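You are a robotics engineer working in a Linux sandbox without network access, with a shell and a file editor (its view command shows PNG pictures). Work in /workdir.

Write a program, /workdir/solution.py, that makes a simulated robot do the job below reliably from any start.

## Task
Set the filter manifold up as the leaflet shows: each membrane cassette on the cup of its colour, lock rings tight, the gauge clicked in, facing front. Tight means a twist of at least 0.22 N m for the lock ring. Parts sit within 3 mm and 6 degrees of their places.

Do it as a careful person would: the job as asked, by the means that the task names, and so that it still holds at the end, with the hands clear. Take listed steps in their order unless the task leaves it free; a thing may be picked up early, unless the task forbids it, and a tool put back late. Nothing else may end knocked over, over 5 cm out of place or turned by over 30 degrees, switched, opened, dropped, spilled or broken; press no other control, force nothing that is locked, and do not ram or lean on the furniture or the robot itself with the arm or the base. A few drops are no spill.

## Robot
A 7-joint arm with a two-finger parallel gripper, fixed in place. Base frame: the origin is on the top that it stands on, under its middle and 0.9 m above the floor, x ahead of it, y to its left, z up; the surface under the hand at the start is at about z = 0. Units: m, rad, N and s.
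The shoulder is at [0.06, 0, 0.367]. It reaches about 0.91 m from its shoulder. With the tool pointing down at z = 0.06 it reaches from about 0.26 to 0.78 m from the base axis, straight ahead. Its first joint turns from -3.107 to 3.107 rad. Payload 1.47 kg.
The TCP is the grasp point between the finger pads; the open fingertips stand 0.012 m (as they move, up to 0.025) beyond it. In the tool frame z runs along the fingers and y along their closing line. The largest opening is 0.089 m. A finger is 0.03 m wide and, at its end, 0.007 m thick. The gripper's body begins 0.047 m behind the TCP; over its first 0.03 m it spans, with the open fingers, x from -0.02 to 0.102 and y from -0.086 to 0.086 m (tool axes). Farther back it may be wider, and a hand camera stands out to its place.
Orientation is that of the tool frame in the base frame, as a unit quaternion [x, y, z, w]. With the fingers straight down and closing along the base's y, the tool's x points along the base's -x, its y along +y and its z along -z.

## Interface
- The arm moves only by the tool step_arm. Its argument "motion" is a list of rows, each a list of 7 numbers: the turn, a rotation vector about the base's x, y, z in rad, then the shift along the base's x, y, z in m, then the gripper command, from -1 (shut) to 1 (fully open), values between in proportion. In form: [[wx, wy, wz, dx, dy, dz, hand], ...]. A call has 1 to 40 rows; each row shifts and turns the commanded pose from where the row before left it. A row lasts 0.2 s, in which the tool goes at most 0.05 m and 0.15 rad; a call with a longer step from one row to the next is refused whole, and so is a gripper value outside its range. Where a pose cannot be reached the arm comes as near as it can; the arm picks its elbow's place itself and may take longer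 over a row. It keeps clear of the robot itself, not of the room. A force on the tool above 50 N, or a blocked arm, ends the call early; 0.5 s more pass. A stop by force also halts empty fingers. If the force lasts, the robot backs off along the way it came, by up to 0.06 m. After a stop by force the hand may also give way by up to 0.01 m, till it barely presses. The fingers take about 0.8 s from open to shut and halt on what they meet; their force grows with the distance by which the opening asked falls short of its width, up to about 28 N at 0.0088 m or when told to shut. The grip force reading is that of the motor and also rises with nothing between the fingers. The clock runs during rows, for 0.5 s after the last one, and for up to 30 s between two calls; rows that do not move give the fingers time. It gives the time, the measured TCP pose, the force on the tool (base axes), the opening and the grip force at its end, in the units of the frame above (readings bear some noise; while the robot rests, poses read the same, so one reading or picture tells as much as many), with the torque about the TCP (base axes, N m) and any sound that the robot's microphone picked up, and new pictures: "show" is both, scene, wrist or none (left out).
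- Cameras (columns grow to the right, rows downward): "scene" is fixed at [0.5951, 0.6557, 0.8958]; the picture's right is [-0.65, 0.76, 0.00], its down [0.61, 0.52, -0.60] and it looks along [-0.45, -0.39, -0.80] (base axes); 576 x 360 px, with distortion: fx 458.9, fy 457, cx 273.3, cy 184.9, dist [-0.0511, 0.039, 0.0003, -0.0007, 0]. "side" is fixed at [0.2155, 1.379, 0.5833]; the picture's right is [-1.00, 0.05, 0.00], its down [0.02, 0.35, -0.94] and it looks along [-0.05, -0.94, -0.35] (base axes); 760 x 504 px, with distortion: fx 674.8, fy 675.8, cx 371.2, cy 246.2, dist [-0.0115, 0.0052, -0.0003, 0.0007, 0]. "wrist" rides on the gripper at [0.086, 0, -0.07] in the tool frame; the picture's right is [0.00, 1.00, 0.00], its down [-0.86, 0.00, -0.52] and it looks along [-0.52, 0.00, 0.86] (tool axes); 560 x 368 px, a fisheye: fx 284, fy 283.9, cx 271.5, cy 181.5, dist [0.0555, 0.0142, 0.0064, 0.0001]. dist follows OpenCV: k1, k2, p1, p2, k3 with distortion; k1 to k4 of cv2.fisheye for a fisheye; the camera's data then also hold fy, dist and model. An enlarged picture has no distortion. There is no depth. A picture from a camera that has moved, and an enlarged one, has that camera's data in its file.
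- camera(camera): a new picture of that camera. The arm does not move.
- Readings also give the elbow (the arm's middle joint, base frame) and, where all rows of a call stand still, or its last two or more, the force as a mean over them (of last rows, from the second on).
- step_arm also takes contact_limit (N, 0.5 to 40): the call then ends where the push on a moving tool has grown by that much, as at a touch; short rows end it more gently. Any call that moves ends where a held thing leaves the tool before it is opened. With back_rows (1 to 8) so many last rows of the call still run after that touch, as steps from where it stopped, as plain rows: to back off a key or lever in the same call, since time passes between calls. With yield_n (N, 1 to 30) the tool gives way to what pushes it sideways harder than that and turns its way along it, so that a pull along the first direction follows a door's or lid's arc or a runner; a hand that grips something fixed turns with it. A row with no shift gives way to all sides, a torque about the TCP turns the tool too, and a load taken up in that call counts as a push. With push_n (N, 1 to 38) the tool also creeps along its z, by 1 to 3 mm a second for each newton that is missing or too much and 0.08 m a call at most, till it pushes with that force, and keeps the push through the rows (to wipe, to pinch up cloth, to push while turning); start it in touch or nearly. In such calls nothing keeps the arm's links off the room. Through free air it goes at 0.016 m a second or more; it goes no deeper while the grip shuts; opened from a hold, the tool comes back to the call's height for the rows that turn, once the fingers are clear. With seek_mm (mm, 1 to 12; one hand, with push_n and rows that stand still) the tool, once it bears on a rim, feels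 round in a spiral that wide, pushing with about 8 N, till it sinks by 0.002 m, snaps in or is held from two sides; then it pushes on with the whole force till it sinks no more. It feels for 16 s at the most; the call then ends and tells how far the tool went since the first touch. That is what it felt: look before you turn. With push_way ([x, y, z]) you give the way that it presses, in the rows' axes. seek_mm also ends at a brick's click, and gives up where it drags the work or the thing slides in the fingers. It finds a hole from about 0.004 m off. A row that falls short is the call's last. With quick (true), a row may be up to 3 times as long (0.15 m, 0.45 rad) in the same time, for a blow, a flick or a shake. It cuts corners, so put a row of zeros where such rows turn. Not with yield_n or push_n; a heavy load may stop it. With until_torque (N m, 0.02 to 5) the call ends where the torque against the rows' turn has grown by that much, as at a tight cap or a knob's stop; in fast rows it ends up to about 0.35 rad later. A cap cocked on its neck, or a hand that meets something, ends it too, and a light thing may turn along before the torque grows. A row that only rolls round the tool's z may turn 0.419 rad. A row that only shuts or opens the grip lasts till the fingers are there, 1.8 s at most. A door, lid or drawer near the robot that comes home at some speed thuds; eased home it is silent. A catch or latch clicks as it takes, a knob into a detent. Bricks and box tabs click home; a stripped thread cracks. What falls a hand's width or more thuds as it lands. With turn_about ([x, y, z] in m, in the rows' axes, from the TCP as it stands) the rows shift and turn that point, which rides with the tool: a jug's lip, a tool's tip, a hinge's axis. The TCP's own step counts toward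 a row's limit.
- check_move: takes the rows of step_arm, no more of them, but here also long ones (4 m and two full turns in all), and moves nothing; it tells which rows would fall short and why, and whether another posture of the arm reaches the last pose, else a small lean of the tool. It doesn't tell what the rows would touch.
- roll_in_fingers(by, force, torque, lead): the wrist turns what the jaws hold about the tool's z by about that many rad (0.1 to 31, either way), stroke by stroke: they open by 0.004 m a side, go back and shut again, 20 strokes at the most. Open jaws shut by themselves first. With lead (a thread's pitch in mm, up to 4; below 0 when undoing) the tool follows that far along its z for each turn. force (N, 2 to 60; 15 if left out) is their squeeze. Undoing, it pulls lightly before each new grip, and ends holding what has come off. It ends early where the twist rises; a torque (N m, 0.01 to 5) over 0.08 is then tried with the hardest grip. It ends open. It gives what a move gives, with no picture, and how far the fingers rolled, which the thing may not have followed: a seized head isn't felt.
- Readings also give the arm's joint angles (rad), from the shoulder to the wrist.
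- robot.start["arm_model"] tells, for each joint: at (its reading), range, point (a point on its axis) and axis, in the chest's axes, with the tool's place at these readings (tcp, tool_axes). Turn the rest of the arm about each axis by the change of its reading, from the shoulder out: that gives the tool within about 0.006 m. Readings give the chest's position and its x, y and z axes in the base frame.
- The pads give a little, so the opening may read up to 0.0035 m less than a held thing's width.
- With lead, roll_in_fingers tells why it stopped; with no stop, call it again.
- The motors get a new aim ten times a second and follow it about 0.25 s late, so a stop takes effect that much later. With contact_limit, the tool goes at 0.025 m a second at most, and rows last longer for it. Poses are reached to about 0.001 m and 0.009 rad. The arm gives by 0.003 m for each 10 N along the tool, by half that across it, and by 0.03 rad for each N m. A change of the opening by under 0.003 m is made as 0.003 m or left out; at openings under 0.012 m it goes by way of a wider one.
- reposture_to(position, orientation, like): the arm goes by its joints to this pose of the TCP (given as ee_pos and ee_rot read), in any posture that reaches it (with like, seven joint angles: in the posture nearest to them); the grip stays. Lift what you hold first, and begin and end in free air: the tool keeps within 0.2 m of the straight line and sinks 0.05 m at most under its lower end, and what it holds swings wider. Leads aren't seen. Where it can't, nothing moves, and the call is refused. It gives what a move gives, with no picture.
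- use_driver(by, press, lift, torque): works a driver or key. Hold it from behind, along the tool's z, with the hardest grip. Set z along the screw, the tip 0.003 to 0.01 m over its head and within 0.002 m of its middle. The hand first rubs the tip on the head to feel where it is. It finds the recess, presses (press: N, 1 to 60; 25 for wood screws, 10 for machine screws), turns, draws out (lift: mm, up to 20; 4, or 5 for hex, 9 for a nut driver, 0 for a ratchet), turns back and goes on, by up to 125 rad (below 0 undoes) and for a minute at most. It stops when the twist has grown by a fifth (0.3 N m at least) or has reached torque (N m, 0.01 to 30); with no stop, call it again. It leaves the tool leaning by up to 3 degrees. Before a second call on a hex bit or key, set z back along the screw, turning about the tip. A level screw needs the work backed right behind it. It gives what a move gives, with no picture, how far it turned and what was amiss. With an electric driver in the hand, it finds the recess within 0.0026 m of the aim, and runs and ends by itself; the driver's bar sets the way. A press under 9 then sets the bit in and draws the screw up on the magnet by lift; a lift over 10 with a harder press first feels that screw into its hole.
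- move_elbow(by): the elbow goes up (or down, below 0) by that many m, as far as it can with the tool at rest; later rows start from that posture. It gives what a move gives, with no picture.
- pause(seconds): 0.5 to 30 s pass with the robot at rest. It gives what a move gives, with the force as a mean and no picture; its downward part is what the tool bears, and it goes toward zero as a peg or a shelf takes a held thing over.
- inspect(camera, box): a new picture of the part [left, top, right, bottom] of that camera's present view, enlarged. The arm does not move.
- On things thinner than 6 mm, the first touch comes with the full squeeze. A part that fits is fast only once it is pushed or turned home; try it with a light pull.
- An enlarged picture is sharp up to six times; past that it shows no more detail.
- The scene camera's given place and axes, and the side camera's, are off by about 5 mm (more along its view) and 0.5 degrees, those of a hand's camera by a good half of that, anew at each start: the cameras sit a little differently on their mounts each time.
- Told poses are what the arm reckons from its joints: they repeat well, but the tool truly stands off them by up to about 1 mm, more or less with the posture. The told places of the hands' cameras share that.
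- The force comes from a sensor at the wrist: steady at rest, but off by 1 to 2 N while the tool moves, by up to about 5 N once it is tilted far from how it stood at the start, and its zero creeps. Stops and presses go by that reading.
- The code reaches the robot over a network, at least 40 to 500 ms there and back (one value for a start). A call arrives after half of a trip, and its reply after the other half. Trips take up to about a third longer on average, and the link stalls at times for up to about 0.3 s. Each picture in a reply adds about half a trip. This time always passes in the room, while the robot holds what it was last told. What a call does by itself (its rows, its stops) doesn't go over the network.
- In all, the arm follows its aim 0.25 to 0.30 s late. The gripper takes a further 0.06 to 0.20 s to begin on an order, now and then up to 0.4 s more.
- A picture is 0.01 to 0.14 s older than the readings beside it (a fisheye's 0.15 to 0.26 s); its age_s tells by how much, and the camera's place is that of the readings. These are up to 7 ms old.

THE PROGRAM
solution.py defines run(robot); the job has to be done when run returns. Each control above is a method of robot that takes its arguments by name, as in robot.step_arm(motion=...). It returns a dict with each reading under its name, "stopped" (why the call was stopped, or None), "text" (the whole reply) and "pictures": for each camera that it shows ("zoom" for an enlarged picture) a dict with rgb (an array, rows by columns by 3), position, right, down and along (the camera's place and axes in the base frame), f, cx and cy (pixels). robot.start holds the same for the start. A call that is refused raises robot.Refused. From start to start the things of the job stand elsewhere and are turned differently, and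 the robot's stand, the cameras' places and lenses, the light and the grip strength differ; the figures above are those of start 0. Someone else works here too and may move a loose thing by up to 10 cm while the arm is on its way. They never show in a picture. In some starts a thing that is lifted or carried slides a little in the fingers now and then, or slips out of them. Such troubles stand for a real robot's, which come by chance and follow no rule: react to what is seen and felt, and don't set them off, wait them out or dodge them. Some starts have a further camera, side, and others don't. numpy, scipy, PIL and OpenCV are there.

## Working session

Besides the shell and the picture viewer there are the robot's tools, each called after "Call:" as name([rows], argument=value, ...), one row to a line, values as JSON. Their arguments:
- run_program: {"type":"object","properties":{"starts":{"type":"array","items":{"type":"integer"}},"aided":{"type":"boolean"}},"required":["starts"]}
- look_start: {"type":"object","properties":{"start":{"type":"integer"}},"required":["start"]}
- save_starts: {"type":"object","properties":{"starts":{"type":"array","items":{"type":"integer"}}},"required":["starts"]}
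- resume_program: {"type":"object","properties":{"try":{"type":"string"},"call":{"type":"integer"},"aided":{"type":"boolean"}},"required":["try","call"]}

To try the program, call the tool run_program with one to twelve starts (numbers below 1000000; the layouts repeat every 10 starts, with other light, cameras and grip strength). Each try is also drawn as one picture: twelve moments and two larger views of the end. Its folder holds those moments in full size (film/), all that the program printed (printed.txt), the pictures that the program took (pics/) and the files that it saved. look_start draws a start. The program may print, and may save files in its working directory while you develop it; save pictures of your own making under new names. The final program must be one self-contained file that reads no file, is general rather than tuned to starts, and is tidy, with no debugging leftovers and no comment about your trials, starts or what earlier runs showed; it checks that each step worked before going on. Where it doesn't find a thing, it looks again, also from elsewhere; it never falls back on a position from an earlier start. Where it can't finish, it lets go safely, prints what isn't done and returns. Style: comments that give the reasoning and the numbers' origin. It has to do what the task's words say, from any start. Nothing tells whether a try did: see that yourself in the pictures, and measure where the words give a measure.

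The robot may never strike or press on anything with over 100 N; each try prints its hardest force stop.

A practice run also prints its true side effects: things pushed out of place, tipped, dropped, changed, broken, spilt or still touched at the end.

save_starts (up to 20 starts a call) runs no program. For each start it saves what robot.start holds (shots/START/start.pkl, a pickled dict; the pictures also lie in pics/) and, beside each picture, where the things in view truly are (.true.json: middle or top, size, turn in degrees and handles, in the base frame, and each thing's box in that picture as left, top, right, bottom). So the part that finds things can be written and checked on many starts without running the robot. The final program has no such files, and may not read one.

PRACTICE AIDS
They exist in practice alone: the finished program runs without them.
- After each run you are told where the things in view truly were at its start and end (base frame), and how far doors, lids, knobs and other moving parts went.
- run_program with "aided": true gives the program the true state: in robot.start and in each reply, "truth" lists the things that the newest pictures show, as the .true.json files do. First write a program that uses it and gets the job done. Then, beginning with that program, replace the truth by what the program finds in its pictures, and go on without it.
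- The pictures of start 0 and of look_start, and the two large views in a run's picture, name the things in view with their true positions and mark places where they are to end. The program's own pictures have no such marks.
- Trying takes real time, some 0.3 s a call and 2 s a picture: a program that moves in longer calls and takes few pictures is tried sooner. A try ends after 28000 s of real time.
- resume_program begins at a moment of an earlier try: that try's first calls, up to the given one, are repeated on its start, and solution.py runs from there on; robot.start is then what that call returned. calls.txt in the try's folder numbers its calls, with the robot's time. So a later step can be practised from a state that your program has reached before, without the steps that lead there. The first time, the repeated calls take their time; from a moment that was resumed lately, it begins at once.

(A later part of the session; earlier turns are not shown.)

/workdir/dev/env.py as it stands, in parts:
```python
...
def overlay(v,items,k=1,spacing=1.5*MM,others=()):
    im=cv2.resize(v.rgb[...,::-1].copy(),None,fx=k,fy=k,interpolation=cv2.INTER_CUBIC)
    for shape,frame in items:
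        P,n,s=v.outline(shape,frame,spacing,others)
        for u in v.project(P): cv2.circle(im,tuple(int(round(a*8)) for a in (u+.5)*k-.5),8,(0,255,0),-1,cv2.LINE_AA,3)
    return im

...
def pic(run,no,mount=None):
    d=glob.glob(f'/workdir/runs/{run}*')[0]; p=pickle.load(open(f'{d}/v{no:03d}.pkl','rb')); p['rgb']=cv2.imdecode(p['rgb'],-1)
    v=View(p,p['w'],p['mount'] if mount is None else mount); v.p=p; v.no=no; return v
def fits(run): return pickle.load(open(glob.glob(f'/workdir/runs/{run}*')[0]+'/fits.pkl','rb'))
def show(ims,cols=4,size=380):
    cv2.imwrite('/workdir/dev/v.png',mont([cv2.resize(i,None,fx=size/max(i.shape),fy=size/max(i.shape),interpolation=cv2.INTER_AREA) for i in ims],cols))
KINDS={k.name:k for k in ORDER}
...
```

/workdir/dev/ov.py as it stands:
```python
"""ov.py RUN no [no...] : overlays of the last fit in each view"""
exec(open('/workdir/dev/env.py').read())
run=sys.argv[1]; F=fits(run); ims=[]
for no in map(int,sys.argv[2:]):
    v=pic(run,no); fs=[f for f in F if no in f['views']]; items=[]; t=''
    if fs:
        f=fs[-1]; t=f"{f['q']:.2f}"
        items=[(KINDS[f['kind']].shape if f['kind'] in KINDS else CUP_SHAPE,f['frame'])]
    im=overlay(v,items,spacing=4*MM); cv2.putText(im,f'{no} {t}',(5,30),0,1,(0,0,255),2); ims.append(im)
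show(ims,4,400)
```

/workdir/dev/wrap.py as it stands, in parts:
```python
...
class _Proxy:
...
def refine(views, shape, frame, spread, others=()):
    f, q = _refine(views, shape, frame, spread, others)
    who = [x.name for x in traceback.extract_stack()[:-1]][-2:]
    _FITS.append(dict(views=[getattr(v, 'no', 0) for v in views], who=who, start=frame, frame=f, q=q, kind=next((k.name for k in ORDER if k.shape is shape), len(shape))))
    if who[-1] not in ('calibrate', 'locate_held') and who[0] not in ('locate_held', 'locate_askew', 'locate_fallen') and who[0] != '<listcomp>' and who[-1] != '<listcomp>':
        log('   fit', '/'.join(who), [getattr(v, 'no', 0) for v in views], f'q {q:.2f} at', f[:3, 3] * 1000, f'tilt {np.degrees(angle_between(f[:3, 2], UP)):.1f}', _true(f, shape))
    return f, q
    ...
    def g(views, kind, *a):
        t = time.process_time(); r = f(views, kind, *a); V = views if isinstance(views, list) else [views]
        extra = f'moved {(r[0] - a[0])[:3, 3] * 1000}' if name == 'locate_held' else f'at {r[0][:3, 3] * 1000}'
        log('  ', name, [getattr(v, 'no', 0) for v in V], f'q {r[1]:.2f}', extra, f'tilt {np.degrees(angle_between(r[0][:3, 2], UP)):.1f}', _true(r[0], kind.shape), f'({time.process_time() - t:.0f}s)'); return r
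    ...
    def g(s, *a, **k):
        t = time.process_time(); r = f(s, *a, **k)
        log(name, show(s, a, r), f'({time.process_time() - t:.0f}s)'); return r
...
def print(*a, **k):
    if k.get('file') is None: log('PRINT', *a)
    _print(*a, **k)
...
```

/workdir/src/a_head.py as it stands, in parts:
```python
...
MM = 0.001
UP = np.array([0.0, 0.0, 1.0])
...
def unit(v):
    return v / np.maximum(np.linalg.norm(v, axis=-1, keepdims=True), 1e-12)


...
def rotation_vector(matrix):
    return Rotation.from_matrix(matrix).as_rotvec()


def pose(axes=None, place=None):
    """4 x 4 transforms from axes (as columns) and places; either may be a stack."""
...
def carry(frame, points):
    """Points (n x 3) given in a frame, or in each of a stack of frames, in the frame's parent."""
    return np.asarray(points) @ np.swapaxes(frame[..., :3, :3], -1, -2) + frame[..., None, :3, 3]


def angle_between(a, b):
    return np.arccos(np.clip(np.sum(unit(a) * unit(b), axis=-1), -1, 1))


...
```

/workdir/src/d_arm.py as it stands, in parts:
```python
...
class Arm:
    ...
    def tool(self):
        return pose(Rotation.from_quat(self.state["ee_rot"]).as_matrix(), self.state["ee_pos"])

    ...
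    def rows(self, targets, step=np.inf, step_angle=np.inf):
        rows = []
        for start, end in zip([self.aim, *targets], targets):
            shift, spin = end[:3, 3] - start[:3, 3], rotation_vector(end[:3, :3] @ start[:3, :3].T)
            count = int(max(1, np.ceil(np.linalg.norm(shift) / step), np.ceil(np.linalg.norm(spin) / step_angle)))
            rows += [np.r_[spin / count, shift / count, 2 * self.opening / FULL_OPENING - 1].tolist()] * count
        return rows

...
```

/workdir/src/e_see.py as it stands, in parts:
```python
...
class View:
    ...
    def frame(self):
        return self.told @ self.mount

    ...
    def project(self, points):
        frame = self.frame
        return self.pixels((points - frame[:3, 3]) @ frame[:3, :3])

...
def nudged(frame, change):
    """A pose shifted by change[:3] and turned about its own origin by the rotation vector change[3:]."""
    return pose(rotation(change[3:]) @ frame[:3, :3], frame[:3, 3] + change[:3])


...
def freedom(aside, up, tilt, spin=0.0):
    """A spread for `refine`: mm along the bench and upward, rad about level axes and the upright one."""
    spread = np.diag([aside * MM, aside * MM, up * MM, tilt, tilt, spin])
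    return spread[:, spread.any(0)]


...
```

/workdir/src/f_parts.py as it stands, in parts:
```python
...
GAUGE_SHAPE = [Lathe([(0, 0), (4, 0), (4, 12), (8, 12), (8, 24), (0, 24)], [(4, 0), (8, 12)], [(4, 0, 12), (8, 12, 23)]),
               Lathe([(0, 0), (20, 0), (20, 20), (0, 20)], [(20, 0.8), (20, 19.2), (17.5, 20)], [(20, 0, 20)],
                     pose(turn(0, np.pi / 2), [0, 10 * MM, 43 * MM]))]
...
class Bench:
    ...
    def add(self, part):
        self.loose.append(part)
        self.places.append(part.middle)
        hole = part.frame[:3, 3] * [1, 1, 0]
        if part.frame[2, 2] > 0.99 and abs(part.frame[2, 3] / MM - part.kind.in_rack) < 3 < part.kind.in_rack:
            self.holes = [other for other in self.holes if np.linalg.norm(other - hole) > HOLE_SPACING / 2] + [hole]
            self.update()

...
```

View /workdir/dev/v.png

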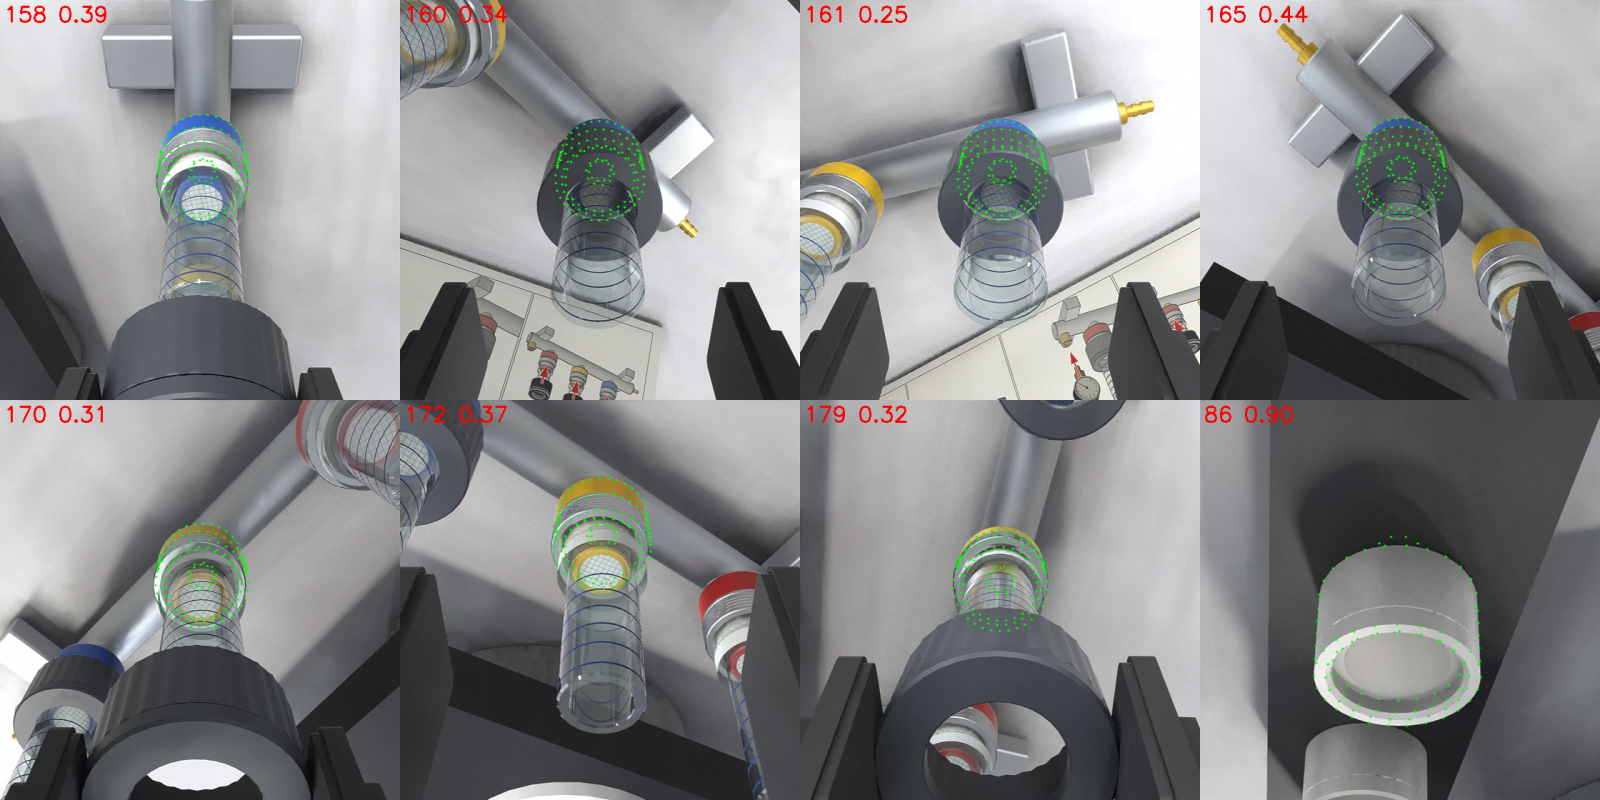

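```bash
cd /workdir; grep "fit confirm\|fit measure_part\|locate_held" runs/034_start30/log.txt | grep -v "q 0.[0-3]" | head -52 | sed 's/truetilt.*//; s/.*fit //; s/.*locate_held/held/; s/ at .*tilt [0-9.]*//; s/moved.*tilt [0-9.]*//' | paste - - | cut -c1-170; cat > /tmp/c.py <<'E'
exec(open('/workdir/dev/env.py').read())
for run in ('034_start30','034_start36'):
    F=[f for f in fits(run) if f['who'][-1]=='calibrate']; F=F[len(F)//2:]
    for f in F:
        v=pic(run,f['views'][0]); d=f['frame'][:3,3]+.06*UP-v.eye
        print(f['views'],'q %.2f'%f['q'],(f['frame'][:3,3]*1000).round(1),'az %.0f el %.0f dist %.2f'%(np.degrees(np.arctan2(d[1],d[0])),np.degrees(angle_between(d,-UP)),np.linalg.norm(d)),(d@v.frame[:3,:3]).round(2))
E
python /tmp/c.py
```

```text
confirm/locate [28] q 0.98 cassette err [-1.9  0.6 -0.5] 	confirm/locate [29] q 0.94 cassette err [-2.3  0.8 -0.4] 
confirm/locate [30] q 0.91 lock ring err [ 0.6 -0.1 -0.2] 	confirm/locate [31] q 0.93 lock ring err [-1.  -0.  -0.2] 
confirm/locate [32] q 0.93 lock ring err [-0.3  0.3 -0.3] 	confirm/locate [33] q 0.93 support err [-0.4 -0.7  0.1] 
confirm/locate [34] q 0.92 support err [ 0.2 -0.   0. ] 	confirm/locate [35] q 0.92 support err [ 0.6  0.2 -0. ] 
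confirm/locate [36] q 0.52 gauge err [ 0.7  0.6 -0.5] 	confirm/locate [36, 37] q 0.45 gauge err [ 0.4 -0.3  0. ] 
confirm/locate [40] q 0.62 funnel err [-0.9  0.9 -0.7] 	confirm/locate [41] q 0.70 funnel err [-1.5  1.2 -0.5] 
confirm/locate [57] q 0.92 cassette err [-1.3  0.2 -0.5] 	confirm/locate [60] q 0.69 funnel err [-2.7  0.6 -0.4] 
measure_part/locate [61] q 0.87 support err [ 1.6 -1.2  0.2] 	held [62] q 0.73  support err [ 2.3 -1.2  0.8] 
held [63] q 0.70  support err [-1.4  0.7  0.5] 	measure_part/locate [66] q 0.87 support err [ 1.5 -0.2  0.3] 
held [67] q 0.70  support err [ 2.3 -0.5  0.3] 	held [68] q 0.78  support err [-0.2  2.1  0.4] 
measure_part/locate [71] q 0.90 support err [1.3 0.5 0.3] 	held [72] q 0.75  support err [1.5 0.2 0.9] 
held [73] q 0.71  support err [-0.   0.6  1.1] 	measure_part/locate [76] q 0.97 cassette err [-2.6  1.1 -0.5] 
held [77] q 0.88  cassette err [-3.3  0.4  0.1] 	held [78] q 0.89  cassette err [-1.1  2.6  0.5] 
measure_part/locate [81] q 1.00 cassette err [-4.   1.2 -0.3] 	confirm/locate [86] q 0.85 cassette err [-2.4  0.9 -0.4] 
confirm/locate [86, 87] q 0.73 cassette err [-2.7  0.2  0.3] 	measure_part/locate [88] q 0.99 cassette err [-4.1  0.7  0.1] 
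held [89] q 0.88  cassette err [-3.3  0.7  1.4] 	held [90] q 0.90  cassette err [-0.4  1.8  1.1] 
measure_part/locate [93] q 0.98 cassette err [-3.2  1.7 -0.4] 	held [94] q 0.92  cassette err [-3.3  0.2 -0.6] 
held [95] q 0.89  cassette err [-0.5 -2.2  0.6] 	measure_part/locate [98] q 0.68 funnel err [-4.3  1.4 -0.5] 
held [99] q 0.53  funnel err [-3.7  1.8  1. ] 	held [100] q 0.53  funnel err [-0.8  1.   1.3] 
measure_part/locate [103] q 0.64 funnel err [-2.7  1.9 -0.5] 	held [104] q 0.51  funnel err [-3.1  2.4  1.5] 
held [105] q 0.55  funnel err [0.5 1.7 0.7] 	measure_part/locate [108] q 0.68 funnel err [-2.5  1.7 -0.6] 
held [109] q 0.57  funnel err [-2.6  1.9  1. ] 	held [110] q 0.61  funnel err [0.3 1.2 0.7] 
measure_part/locate [113] q 0.78 lock ring err [2.4 0.1 0.1] 	held [114] q 0.69  lock ring err [3.1 0.2 0.7] 
held [115] q 0.75  lock ring err [ 1.4 -0.4  0.4] 	held [117] q 0.84  lock ring err [ 1.8 -0.1  0.6] 
measure_part/locate [122] q 0.80 lock ring err [ 2.8 -0.4 -0.3] 	held [123] q 0.73  lock ring err [2.4 0.6 0.9] 
held [124] q 0.83  lock ring err [ 1.8 -0.2  0.5] 	measure_part/locate [129] q 0.89 lock ring err [ 1.4  2.2 -0. ] 
[194] q 0.68 [259.3 -20.2   0.4] az -175 el 31 dist 0.27 [ 0.07 -0.02  0.25]
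[195] q 0.88 [258.5 -72.7  -0. ] az -155 el 33 dist 0.27 [ 0.12 -0.04  0.24]
[196] q 0.51 [260.7 159.7  -1.7] az -146 el 21 dist 0.25 [-0.04 -0.05  0.24]
[197] q 0.43 [261.   70.6  -7.4] az -118 el 33 dist 0.28 [0.   0.01 0.28]
[198] q 0.71 [259.7 -20.6   0.5] az -108 el 46 dist 0.33 [0.05 0.08 0.32]
[199] q 0.00 [250.2 -67.3  -0.8] az -107 el 51 dist 0.37 [0.06 0.12 0.34]
[200] q 0.42 [262.  159.5   2.4] az -3 el 33 dist 0.34 [ 0.08 -0.11  0.31]
[201] q 0.31 [255.4  73.2   0.3] az -29 el 36 dist 0.35 [ 0.   -0.09  0.34]
[202] q 0.75 [260.3 -20.7   2.8] az -46 el 43 dist 0.39 [-0.08 -0.06  0.37]
[203] q 0.88 [259.9 -73.1   2.6] az -53 el 47 dist 0.41 [-0.12 -0.04  0.39]
[204] q 0.71 [259.7 158.2  -0.7] az 70 el 46 dist 0.33 [ 0.04 -0.03  0.33]
[205] q 0.47 [259.1  68.8  -0.9] az 59 el 35 dist 0.28 [-0.01 -0.08  0.27]
[206] q 0.52 [258.1 -21.4   0.6] az 30 el 22 dist 0.25 [-0.05 -0.13  0.21]
[192] q 0.52 [261.7 161.2  -1.8] az 128 el 43 dist 0.32 [-0.09  0.05  0.3 ]
[193] q 0.00 [-4103.3 -1233.4     0. ] az -165 el 87 dist 4.67 [3.26 2.72 1.94]
[194] q 0.66 [259.3 -20.1   1.2] az -175 el 31 dist 0.27 [ 0.07 -0.02  0.25]
[195] q 0.89 [258.  -72.5   0.8] az -155 el 33 dist 0.27 [ 0.12 -0.04  0.24]
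[196] q 0.53 [261.6 160.   -1.4] az -146 el 21 dist 0.25 [-0.04 -0.05  0.24]
[197] q 0.00 [-4103.3 -1233.4     0. ] az -162 el 87 dist 4.67 [-3.15  2.83  1.96]
[198] q 0.72 [258.9 -19.8   0.6] az -108 el 46 dist 0.33 [0.05 0.08 0.32]
[199] q 0.66 [257.9 -72.3   0.3] az -105 el 52 dist 0.37 [0.07 0.12 0.34]
[200] q 0.53 [263.8 159.7   0.9] az -3 el 33 dist 0.34 [ 0.08 -0.11  0.31]
[201] q 0.00 [-4103.3 -1233.4     0. ] az -161 el 86 dist 4.42 [-3.27 -2.09 -2.11]
[202] q 0.72 [259.  -20.3   2.4] az -46 el 43 dist 0.39 [-0.08 -0.06  0.37]
[203] q 0.87 [259.  -73.7   0.5] az -53 el 47 dist 0.42 [-0.12 -0.04  0.39]
[204] q 0.77 [260.4 159.3  -2.1] az 70 el 46 dist 0.34 [ 0.04 -0.03  0.33]
[205] q 0.00 [-4103.3 -1233.4     0. ] az -165 el 87 dist 4.44 [ 3.15 -2.15 -2.28]
[206] q 0.49 [256.8 -21.6   0.2] az 30 el 22 dist 0.25 [-0.05 -0.13  0.21]
[15] q 0.87 [243.  167.1   0. ] az 178 el 34 dist 0.23 [-0.07 -0.08  0.21]
[16] q 0.83 [231.5  77.4  -0.5] az -149 el 41 dist 0.25 [ 0.   -0.05  0.25]
[17] q 0.86 [220.3 -12.3  -0.5] az -131 el 50 dist 0.30 [ 0.07 -0.01  0.29]
[18] q 0.84 [214.3 -63.1   0.1] az -125 el 55 dist 0.34 [0.12 0.01 0.32]
[19] q 0.77 [242.7 166.7  -0.5] az 108 el 51 dist 0.30 [-0.05 -0.    0.3 ]
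[20] q 0.84 [231.3  77.2  -0.6] az 122 el 39 dist 0.25 [ 0.   -0.05  0.25]
[21] q 0.75 [220.1 -12.7  -0.1] az 155 el 29 dist 0.22 [ 0.06 -0.1   0.19]
[22] q 0.89 [242.2 167.1   0.3] az -32 el 28 dist 0.22 [ 0.05 -0.09  0.19]
[23] q 0.87 [230.9  77.5   0.4] az -62 el 40 dist 0.25 [-0.   -0.05  0.25]
[24] q 0.86 [219.6 -12.2   0.3] az -74 el 52 dist 0.31 [-0.06 -0.    0.3 ]
[25] q 0.85 [213.  -63.6   0.4] az -78 el 57 dist 0.35 [-0.09  0.02  0.34]
[26] q 0.79 [241.9 166.8  -0.6] az 69 el 51 dist 0.31 [0.04 0.   0.31]
[27] q 0.90 [230.6  77.1  -0.1] az 60 el 39 dist 0.25 [ 0.   -0.05  0.24]
[28] q 0.78 [219.4 -12.6   0.2] az 35 el 22 dist 0.21 [-0.03 -0.1   0.18]
```

```bash
cd /workdir; awk -F'[[ ]' '$2>=337 && $2<=375 || $2>=790 && $2<=897' runs/034_start30/log.txt | grep -v "travel True\|squeeze\|screw\|TRUTH lock" | cut -c1-190; python dev/ov.py 034_start30 173 174 175 176 144 145 146 81
```

```text
[340 557s]    fit measure_part/locate [81] q 1.00 at [ 84.  450.2   0.2] tilt 0.1 cassette err [-4.   1.2 -0.3] truetilt 0
[342 561s]    TRUTH yellow membrane cassette [ 33. 419.   6.] tilt 0 yaw -52.0
[343 563s] go_in short -0.1 F [-0.5, -0.5, -0.1] miss [0.2 0.4] (0s)
[345 566s] PRINT cassette (yellow): the fingers did not close on the part
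[345 566s] === regain [ 83.  448.7  30.9]
[360 586s] circle [ 83.  448.7  30.9] views [82, 83, 84, 85] (1s)
[360 586s] candidates cassette spots 77 [[30.0, 418.0, 6.0, 0], [34.0, 428.0, 12.0, 90], [28.0, 402.0, 12.0, 90]] (25s)
[363 616s]    fit confirm/locate [86] q 0.85 at [ 30.6 419.9   0.1] tilt 0.1 cassette err [-2.4  0.9 -0.4] truetilt 0
[366 621s]    fit confirm/locate [86, 87] q 0.73 at [ 30.3 419.2   0.8] tilt 0.0 cassette err [-2.7  0.2  0.3] truetilt 0
[366 621s]    locate_fallen [86, 87] q 0.73 at [ 30.3 419.2   0.8] tilt 0.0 cassette err [-2.7  0.2  0.3] truetilt 0 (2s)
[366 621s] confirm cassette yellow mid [ 30.3 419.2   6.3] tilt 0.0 cassette err [-2.7  0.2  0.3] truetilt 0 (3s)
[366 621s] take_stock missing [0, 0, 0, 0, 0] leaflets 1 (28s)
[366 621s] === fit cassette yellow
[366 621s] transfer cassette lean 15 width 25 cost 0.2 seat (2s)
[371 630s]    fit measure_part/locate [88] q 0.99 at [ 28.9 419.7   0.6] tilt 0.0 cassette err [-4.1  0.7  0.1] truetilt 0
[374 636s] go_in short -0.2 F [-0.4, -0.4, -0.1] miss [-0.1 -0.1] (0s)
[793 1343s]    fit measure_part/locate [162] q 0.87 at [ 227.9 -139.7    0.5] tilt 0.0 lock ring err [0.9 1.3 0. ] truetilt 0
[796 1348s] go_in short 0.1 F [-1.0, -0.2, -0.1] miss [-0.  -0.3] (0s)
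[801 1354s]    locate_held [163] q 0.62 moved [0.7 1.2 0.6] tilt 0.5 lock ring err [1.9 1.5 1.7] truetilt 0 (1s)
[807 1361s]    locate_held [164] q 0.69 moved [-0.1  0.3 -0. ] tilt 0.2 lock ring err [-0.5  0.7  1.4] truetilt 1 (1s)
[808 1361s]    fit measure_seat/locate_seat [165] q 0.38 at [259.8  72.    0.2] tilt 0.0 
[811 1372s]    step_arm stop: stopped in row 32: the force on the tool changed by as much  heard None F [-1.5, 0.2, 0.7] z 0.1185
[811 1372s] go_in short 2.2 F [-1.5, 0.2, 0.7] miss [-0.6  0.6] (0s)
[812 1373s]    step_arm stop: stopped in row 3: the force on the tool changed by as much a heard None F [-1.4, -0.1, 0.6] z 0.1182
[818 1380s]    fit look_on/locate_seated [166] q 0.89 at [259.5  71.8  75.2] tilt 0.3 lock ring err [-0.4  0.8  0.7] truetilt 0
[818 1380s] look_on yellow lock ring sits True lock ring light mid [259.6  71.8  90.7] tilt 0.3 lock ring err [-0.4  0.8  0.7] truetilt 0 local [ 0.2 -0.2 75. ] (0s)
[819 1382s] stroke 135 (3s)
[827 1396s]    fit measure_seat/locate_seat [167] q 0.31 at [262.1  72.8   0.5] tilt 0.0 
[827 1396s] stroke 180 (1s)
[831 1401s]    fit measure_seat/locate_seat [168] q 0.25 at [262.8  72.8   0.3] tilt 0.0 
[831 1401s] stroke 180 (2s)
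[835 1406s]    fit measure_seat/locate_seat [169] q 0.27 at [263.   72.6   0.3] tilt 0.0 
[835 1406s] stroke 180 (2s)
[839 1410s]    fit measure_seat/locate_seat [170] q 0.33 at [263.2  72.1   0.3] tilt 0.0 
[839 1410s] stroke 180 (1s)
[843 1415s]    fit measure_seat/locate_seat [171] q 0.35 at [263.6  71.8   0.5] tilt 0.0 
[843 1415s] stroke 180 (1s)
[847 1419s]    fit measure_seat/locate_seat [172] q 0.42 at [263.8  71.4   0.4] tilt 0.0 
[849 1424s] go_in short 0.2 F [-1.5, -0.5, 0.3] miss [ 0.4 -0.4] (0s)
[882 1507s]    step_arm stop: stopped in row 7: the torque grew by the amount asked; the c heard None F [-2.2, 1.0, 3.4] z 0.1158
[897 1520s]    fit look_on/locate_seated [173] q 0.42 at [262.2  69.4  68.5] tilt 1.3 lock ring err [ 1.9 -1.8 -0. ] truetilt 0
```

View /workdir/dev/v.png

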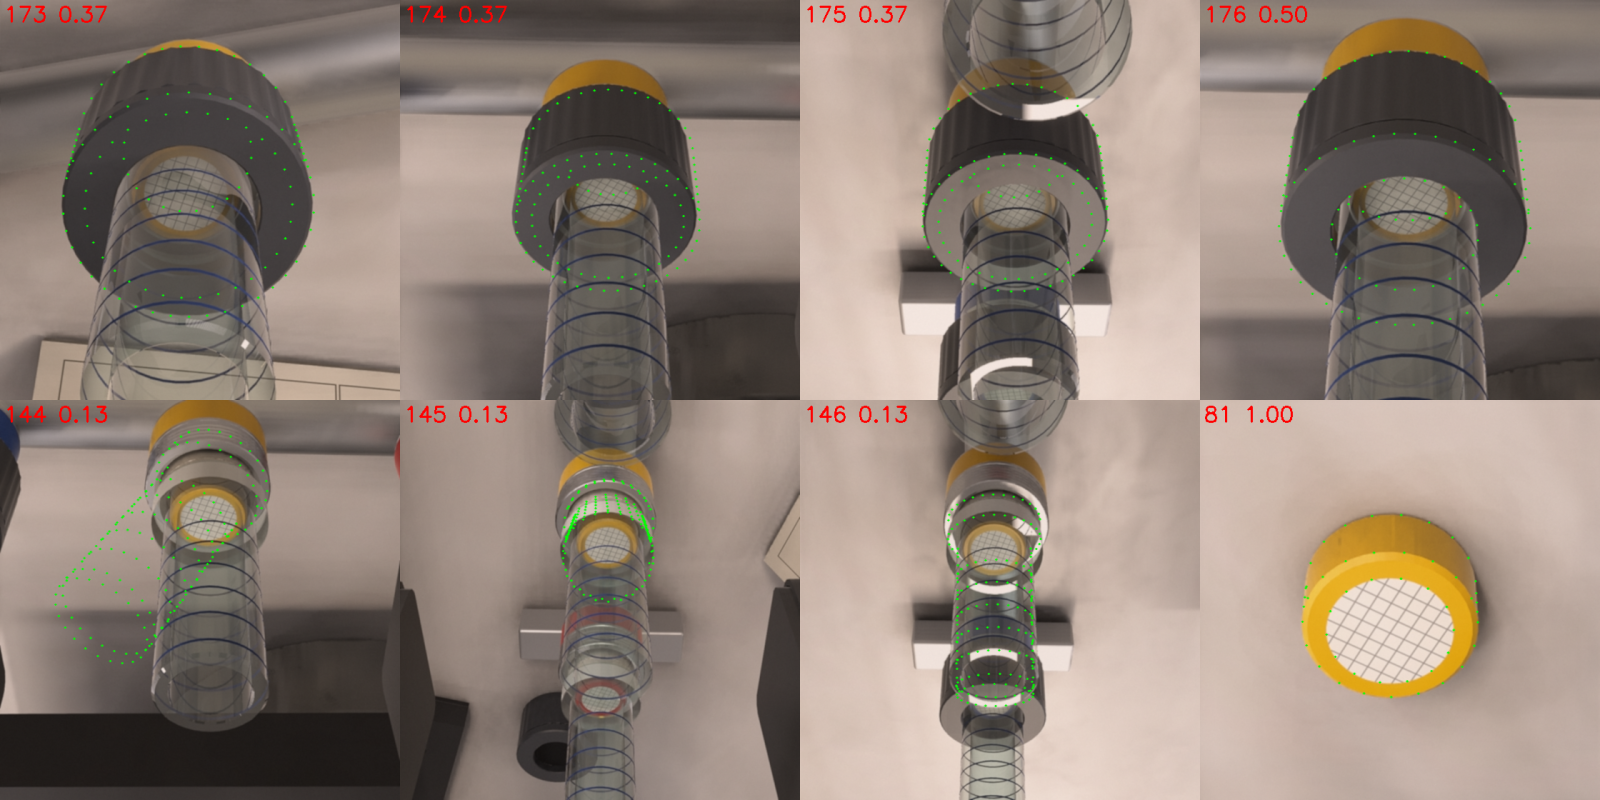

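```bash
cd /workdir; cat > dev/truemount.py <<'E'
exec(open('/workdir/dev/env.py').read())
np.set_printoptions(precision=1,suppress=True)
def truemount(run,verbose=False):
    F=fits(run); rows=[]; seen=set()
    for f in F:
        if len(f['views'])==1 and f['kind'] in ('support','cassette','lock ring') and f['q']>.68 and f['views'][0] not in seen:
            v=pic(run,f['views'][0]); seen.add(v.no); k=KINDS[f['kind']]
            fr,q=refine([v],k.shape,f['frame'],freedom(3,3,.01))
            mid=carry(fr,[k.middle])[0]; T=[t for t in v.p['truth'] if t['name'].endswith(k.name)]
            if not T or q<.68: continue
            t=min(T,key=lambda t:np.linalg.norm(mid-t['centre']))
            if np.linalg.norm(mid-t['centre'])<.008: rows.append((v,carry(np.linalg.inv(v.frame),[mid])[0],np.array(t['centre']),f['who'][0],k.name))
    def miss(x,raw=False):
        m=nudged(pose(),x[:6]*1e-3); g=nudged(pose(),np.r_[x[6:9],0,0,x[9]]*1e-3); out=[]
        for v,l,t,_,_ in rows:
            d=carry(np.linalg.inv(g@v.told@m),[t])[0]-l; out.append(d*1000 if raw else (d-.6*(d@unit(l))*unit(l))*1000)
        return np.array(out) if raw else np.r_[np.ravel(out),x*.05]
    r=least_squares(miss,np.zeros(10),loss='soft_l1'); m=rows[0][0].mount
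    print(run,len(rows),'true mount',r.x[:6],'frame',r.x[6:],'rms',miss(r.x,True).std(0),'used',m[:3,3]*1000,rotation_vector(m[:3,:3])*1000)
    if verbose:
        for (v,l,t,w,k),d in zip(rows,miss(r.x,True)): print(v.no,w,k,l*1000,t*1000,d)
    return nudged(pose(),r.x[:6]*1e-3)
if __name__=='__main__':
    for run in sys.argv[1:]: truemount(run)
E
python dev/truemount.py 034_start30 034_start36 030_start20 030_start23 030_start25 030_start26 030_start28 2>&1 | tail; cat > /tmp/c.py <<'E'
exec(open('/workdir/dev/env.py').read())
run='034_start30'
F=[f for f in fits(run) if f['who'][-1]=='calibrate' and f['views'][0]<30]; F=F[len(F)//2:]
for f in F:
        v=pic(run,f['views'][0]); d=f['frame'][:3,3]+.06*UP-v.eye
        print(f['views'],'q %.2f'%f['q'],(f['frame'][:3,3]*1000).round(1),'az %.0f el %.0f dist %.2f'%(np.degrees(np.arctan2(d[1],d[0])),np.degrees(angle_between(d,-UP)),np.linalg.norm(d)),(d@v.frame[:3,:3]).round(2), (v.p['tool'][:3,3]-v.tool[:3,3]).round(4)*1000)
E
python /tmp/c.py
```

```text
034_start30 58 true mount [ 2.7 -2.9  4.8 -3.6 -4.6  3.6] frame [ 0.   0.6  0.5 -4. ] rms [0.7 0.5 0.5] used [-0.9 -1.4  4. ] [  1.4   9.4 -10.2]
034_start36 76 true mount [ 2.   1.5  0.8 -8.4  2.3  0. ] frame [0.  0.1 0.5 0.3] rms [0.3 0.4 0.6] used [1.4 2.8 0.4] [-4.5  3.1  2.4]
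030_start20 32 true mount [ 0.5  1.5 -2.2 -3.5 -4.1 -0.8] frame [ 0.1  0.1  1.8 -0.9] rms [0.3 0.3 0.4] used [ 0.2  3.1 -3.8] [-0.7 -2.1 -4.2]
030_start23 35 true mount [ 1.5 -2.2  6.5  0.   4.4 -7.2] frame [ 0.5 -0.5 -0.1  0.9] rms [0.3 0.3 0.5] used [ 1.5 -1.3  6.7] [ 3.8  4.5 -8.8]
030_start25 32 true mount [-2.5 -1.3 -1.1 -8.8  3.8  0.5] frame [ 0.3  0.   0.4 -0.2] rms [0.3 0.2 0.4] used [-1.4 -0.3 -1.3] [-3.9 -0.5  0.9]
030_start26 30 true mount [-0.5 -2.4 -0.6 -1.7  3.5 -4.5] frame [ 0.1 -0.4  0.4  1.1] rms [0.3 0.4 0.4] used [ 0.5 -1.8 -0.6] [ 0.5 -0.4 -1.1]
030_start28 32 true mount [ 0.5  0.1 -0.7 -2.5  3.2  0.6] frame [ 0.2 -0.3  0.2 -1. ] rms [0.3 0.3 0.4] used [ 1.4  0.6 -0.9] [ 0.5 -0.6 -0.2]
[15] q 0.80 [260.  162.6   0. ] az 151 el 44 dist 0.26 [-0.09  0.04  0.25] [-0.4 -0.3 -0.2]
[16] q 0.88 [259.7  71.9   0.8] az -179 el 40 dist 0.25 [0.   0.04 0.25] [-0.4 -0.2 -0.2]
[17] q 0.90 [258.5 -71.    0.6] az -138 el 49 dist 0.29 [0.14 0.04 0.25] [-0.4 -0.3 -0.2]
[18] q 0.88 [259.2  72.3   0.7] az -89 el 40 dist 0.25 [ 0.   -0.05  0.25] [ 0.3 -0.1  0.4]
[19] q 0.86 [258.5 -18.    1. ] az -90 el 53 dist 0.32 [0.   0.01 0.32] [ 0.3 -0.1  0.4]
[20] q 0.31 [257.8 -73.    1.5] az -90 el 58 dist 0.36 [0.   0.04 0.36] [ 0.3 -0.1  0.3]
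[21] q 0.83 [258.6 161.5  -1.2] az 70 el 51 dist 0.31 [ 0.04 -0.    0.31] [0.1 0.4 0.3]
[22] q 0.89 [258.1  71.   -0.6] az 60 el 39 dist 0.25 [-0.   -0.05  0.24] [0.1 0.4 0.3]
[23] q 0.85 [257.5 -19.5   0.1] az 30 el 26 dist 0.21 [-0.04 -0.1   0.18] [0.  0.4 0.3]
[24] q 0.88 [260.3 161.3   0.5] az 3 el 37 dist 0.24 [ 0.08 -0.07  0.21] [ 0.4 -0.1  0.2]
[25] q 0.85 [259.5  71.1   1.7] az -31 el 41 dist 0.25 [-0.   -0.05  0.25] [ 0.4 -0.1  0.2]
[26] q 0.90 [259.  -19.3   2.2] az -51 el 50 dist 0.29 [-0.08 -0.02  0.28] [ 0.3 -0.1  0.1]
[27] q 0.90 [259.2 -72.4   1.9] az -58 el 55 dist 0.33 [-0.13 -0.    0.3 ] [ 0.3 -0.1  0.1]
```

```bash
cd /workdir; cat > /tmp/c.py <<'E'
exec(open('/workdir/dev/env.py').read())
ims=[]
for run,nos in (('034_start36',(46,47,73,74,251,252,264,270)),):
    F=fits(run)
    for no in nos:
        v=pic(run,no); fs=[f for f in F if no in f['views'] and f['kind']=='gauge']; f=max(fs,key=lambda f:f['q'])
        im=overlay(v,[(GAUGE_SHAPE,f['frame'])],spacing=3*MM); cv2.putText(im,f'{no} {f["q"]:.2f}',(5,30),0,1,(0,0,255),2); ims.append(im)
show(ims,4,480)
E
python /tmp/c.py; tail -12 runs/034_start36/log.txt | cut -c1-220
```

```text
[1452 2538s]    step_arm stop: stopped in row 7: the force on the tool changed by as much a heard None F [1.0, 1.9, -1.3] z 0.1108
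[1452 2538s] go_in short 11.2 F [1.0, 1.9, -1.3] miss [0.2 0.5] (0s)
[1453 2541s]    step_arm stop: stopped in row 7: the force on the tool changed by as much a heard None F [1.1, 2.6, 0.9] z 0.1026
[1454 2543s]    TRUTH red membrane cassette [218. -14.  84.] tilt 0 yaw -121.0
[1454 2543s]    TRUTH filter funnel [242. 164. 121.] tilt 0 yaw -85.0
[1454 2543s]    step_arm stop: stopped in row 8: the force on the tool changed by as much a heard snap F [0.9, 2.5, 1.0] z 0.1016
[1454 2543s] press True sunk -2.0 F [0.9, 2.5, 1.0] (0s)
[1456 2546s]    TRUTH vacuum gauge [211. -66.  74.] tilt 0 yaw -97.0
[1460 2550s]    fit look_on/locate_seated [270] q 0.55 at [211.1 -65.4  42.8] tilt 0.1 gauge err [0.1 0.6 0.3] truetilt 0
[1460 2550s] look_on port gauge sits True gauge yellow mid [211.1 -65.4  74.3] tilt 0.1 gauge err [0.1 0.6 0.3] truetilt 0 local [ 0.2  0.  42.8] (0s)
[1460 2550s] PRINT The manifold is set up.
[1462 2553s] cpu 876.870778743
```

View /workdir/dev/v.png

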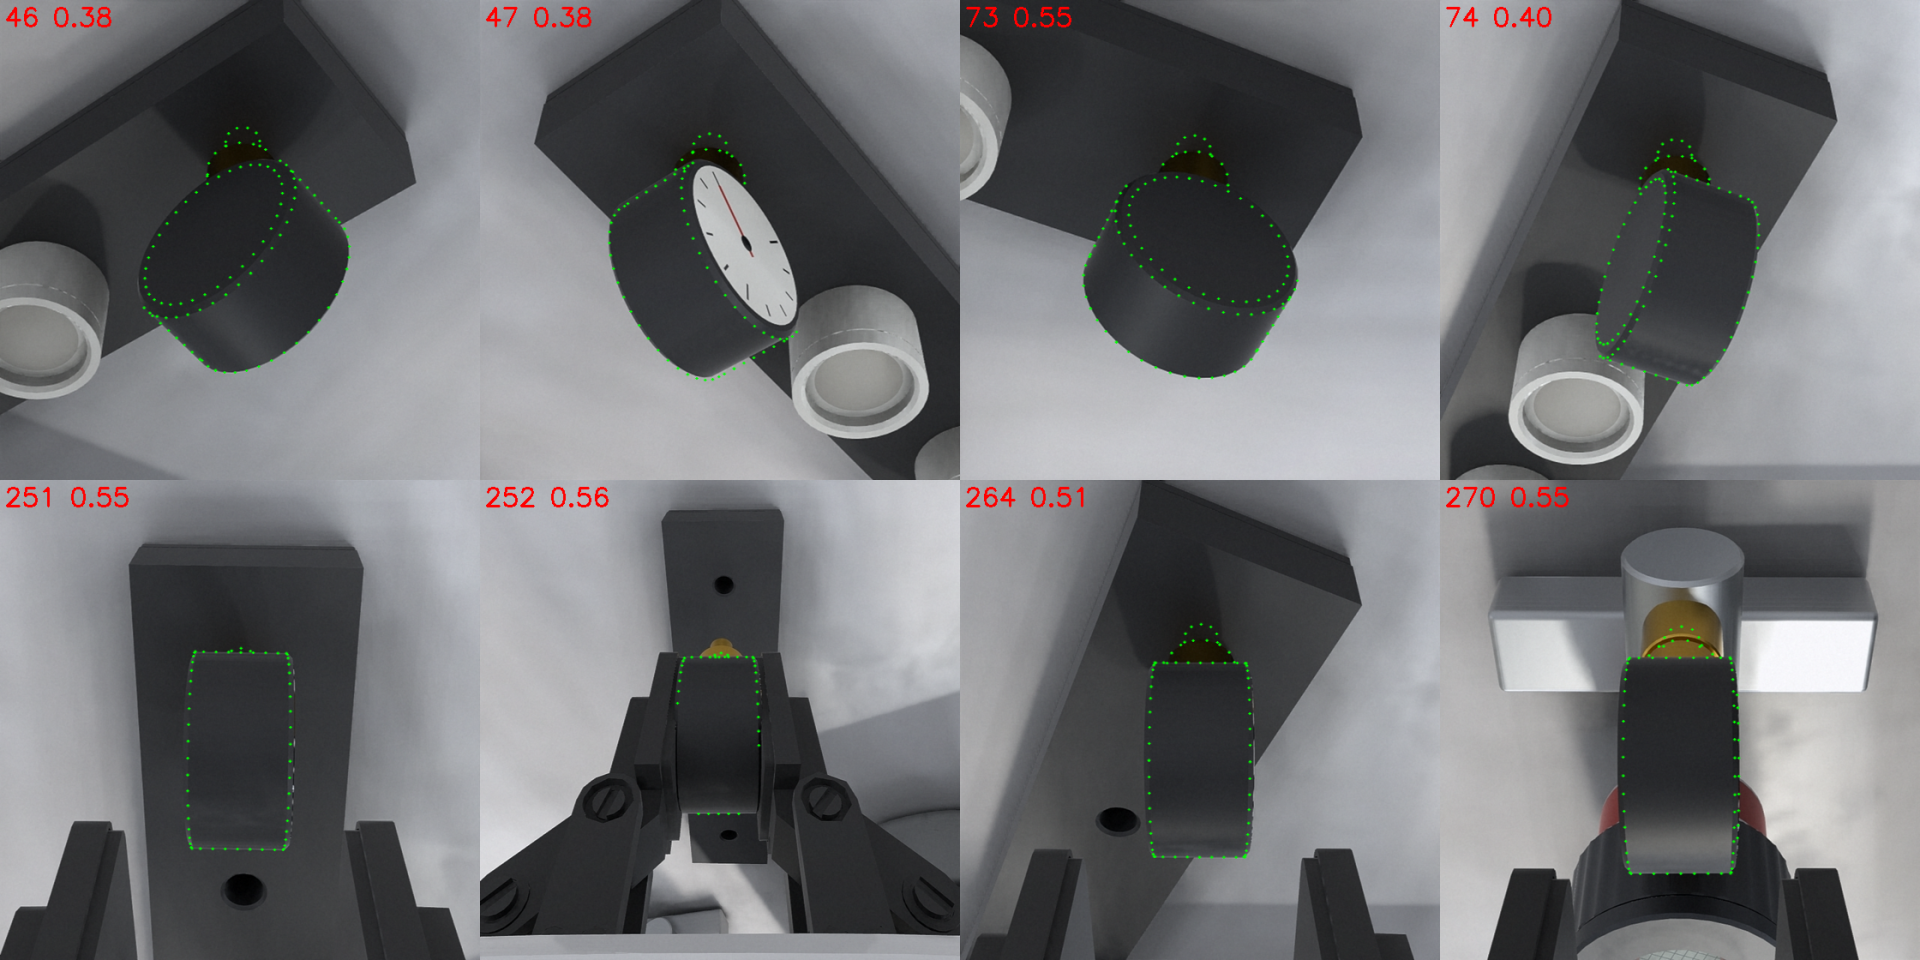

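```bash
cd /workdir; cat > /tmp/c.py <<'E'
exec(open('/workdir/dev/env.py').read())
ims=[]
run='034_start36'; F=fits(run)
for no in (252,253,259,262,265,266,268,47):
    v=pic(run,no); fs=[f for f in F if no in f['views'] and f['kind']=='gauge']; f=max(fs,key=lambda f:f['q'])
    k=4; im=overlay(v,[(GAUGE_SHAPE,f['frame'])],k=k,spacing=1.5*MM); c=(v.project(carry(f['frame'],[[0,0,.012]])[0])*k).astype(int)
    im=im[max(c[1]-200,0):c[1]+200,c[0]-200:c[0]+200].copy(); im=(255*(im/255)**.6).astype(np.uint8); cv2.putText(im,f'{no} {f["q"]:.2f}',(5,30),0,1,(0,0,255),2); ims.append(im)
show(ims,4,400)
E
python /tmp/c.py; cat dev/rims.py | head -60
```

```text
exec(open('/workdir/dev/env.py').read())
def data(K,runs):
    D=[]
    for run in runs:
        seen=set()
        for f in fits(run):
            if f['kind']!=K.name or f['views'][-1] in seen: continue
            seen.add(f['views'][-1])
            who=f['who'][0] if f['who'][1]!='sits' else 'sits'
            v=pic(run,f['views'][-1]); T=[t for t in v.p['truth'] if t['name'].endswith(K.name)]
            mid=carry(f['frame'],[K.middle])[0]
            if not T: continue
            t=min(T,key=lambda t:np.linalg.norm(mid-t['centre']))
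            if t.get('tilt',0)>0 or np.linalg.norm(mid-t['centre'])>.008: continue
            true=pose(turn(2,np.radians(t['yaw'])) if K is not GAUGE else pose(turn(2,np.arctan2(f['frame'][1,0],f['frame'][0,0])))[:3,:3],np.array(t['centre'])-K.middle)
            if who in('confirm','measure_part') and true[2,3]<.012: true[2,3]=K.in_rack*MM
            D.append((v,true,who))
    return D
def fitrims(K,D,its=3):
    sh=copy.deepcopy(K.shape); idx=[(a,b) for a,l in enumerate(sh) for b in range(len(l.rims))]
    for it in range(its):
        rows=[]; Q=[]
        for n,(v,true,who) in enumerate(D):
            _,g=climb([v],sh,true,[(1.5,.5)],v.frame[:3,:2].T); g,q=refine([v],sh,g,freedom(2,2,0,.03*(K is GAUGE))); Q.append(q)
            for i,(a,b) in enumerate(idx):
                l=Lathe(None,[sh[a].rims[b]/MM],frame=sh[a].frame)
                P,N,U,W=edge_marks(v,[l],g,0.7*MM,[(sh,g)])
                if not len(P): continue
                def px(P): return np.sum((v.project(carry(g,P))-U)*N,1)*v.pixel_size(g[:3,3])/MM
                F=sh[a].frame; rad=unit(carry(np.linalg.inv(F),P)*[1,1,0])@F[:3,:3].T
                m=px(P); J=[px(P+d*MM*.1)*10-m*10 for d in (*np.eye(3),rad,F[:3,2])]
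                for k in range(len(P)):
                    rows.append((n,i,m[k],*[j[k] for j in J],*(g[:3,:3].T@(g-true)[:3,3]/MM),W[k]))
        R0=np.array(rows); R=R0[R0[:,-1]>.5]; n=R[:,0].astype(int); i=R[:,1].astype(int); A=np.zeros((len(R)+3*len(D)+2*len(idx),3*len(D)+2*len(idx))); b=np.zeros(len(A)); k=np.arange(len(R))
        for a in range(3): A[k,3*n+a]=R[:,3+a]
        A[k,3*len(D)+2*i]=R[:,6]; A[k,3*len(D)+2*i+1]=R[:,7]; b[k]=-R[:,2]
        for m in set(n):
            for a in range(3): A[len(R)+3*m+a,3*m+a]=.3; b[len(R)+3*m+a]=-.3*R[n==m][0,8+a]
        A[-2*len(idx):,-2*len(idx):]=np.eye(2*len(idx))*.5
        w=np.ones(len(A))
        for _ in range(4):
            x=np.linalg.lstsq(A*w[:,None],b*w,rcond=None)[0]; r=A@x-b; w[k]=1/np.sqrt(1+(r[k]/.15)**2)
        for (a,b_),d in zip(idx,x[3*len(D):].reshape(-1,2)): sh[a].rims[b_]+=d*MM
        if it in(0,its-1): print(K.name,len(D),'q %.2f'%np.mean(Q),[(sh[a].rims[b]/MM).round(2).tolist() for a,b in idx],'res',[round(float(np.median(np.abs(r[k][i==j]))),2) for j in range(len(idx))],'share',(np.bincount(i,minlength=len(idx))/np.maximum(np.bincount(R0[:,1].astype(int),minlength=len(idx)),1)).round(2))
    return sh
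if __name__=='__main__':
    runs=('030_start20','030_start23','030_start24','030_start25','030_start26','030_start28')
    ims=[]
    for K in (SUPPORT,CASSETTE,RING,GAUGE):
        D=data(K,runs)[::1 if K in(RING,GAUGE) else 2]; sh=fitrims(K,D)
        for v,true,who in D[::len(D)//4][:4]:
            _,g=climb([v],sh,true,[(1.5,.5)],v.frame[:3,:2].T); g,q=refine([v],sh,g,freedom(2,2,0)); ims.append(overlay(v,[(sh,g)],1,2.5*MM))
    show(ims,4,400)
```

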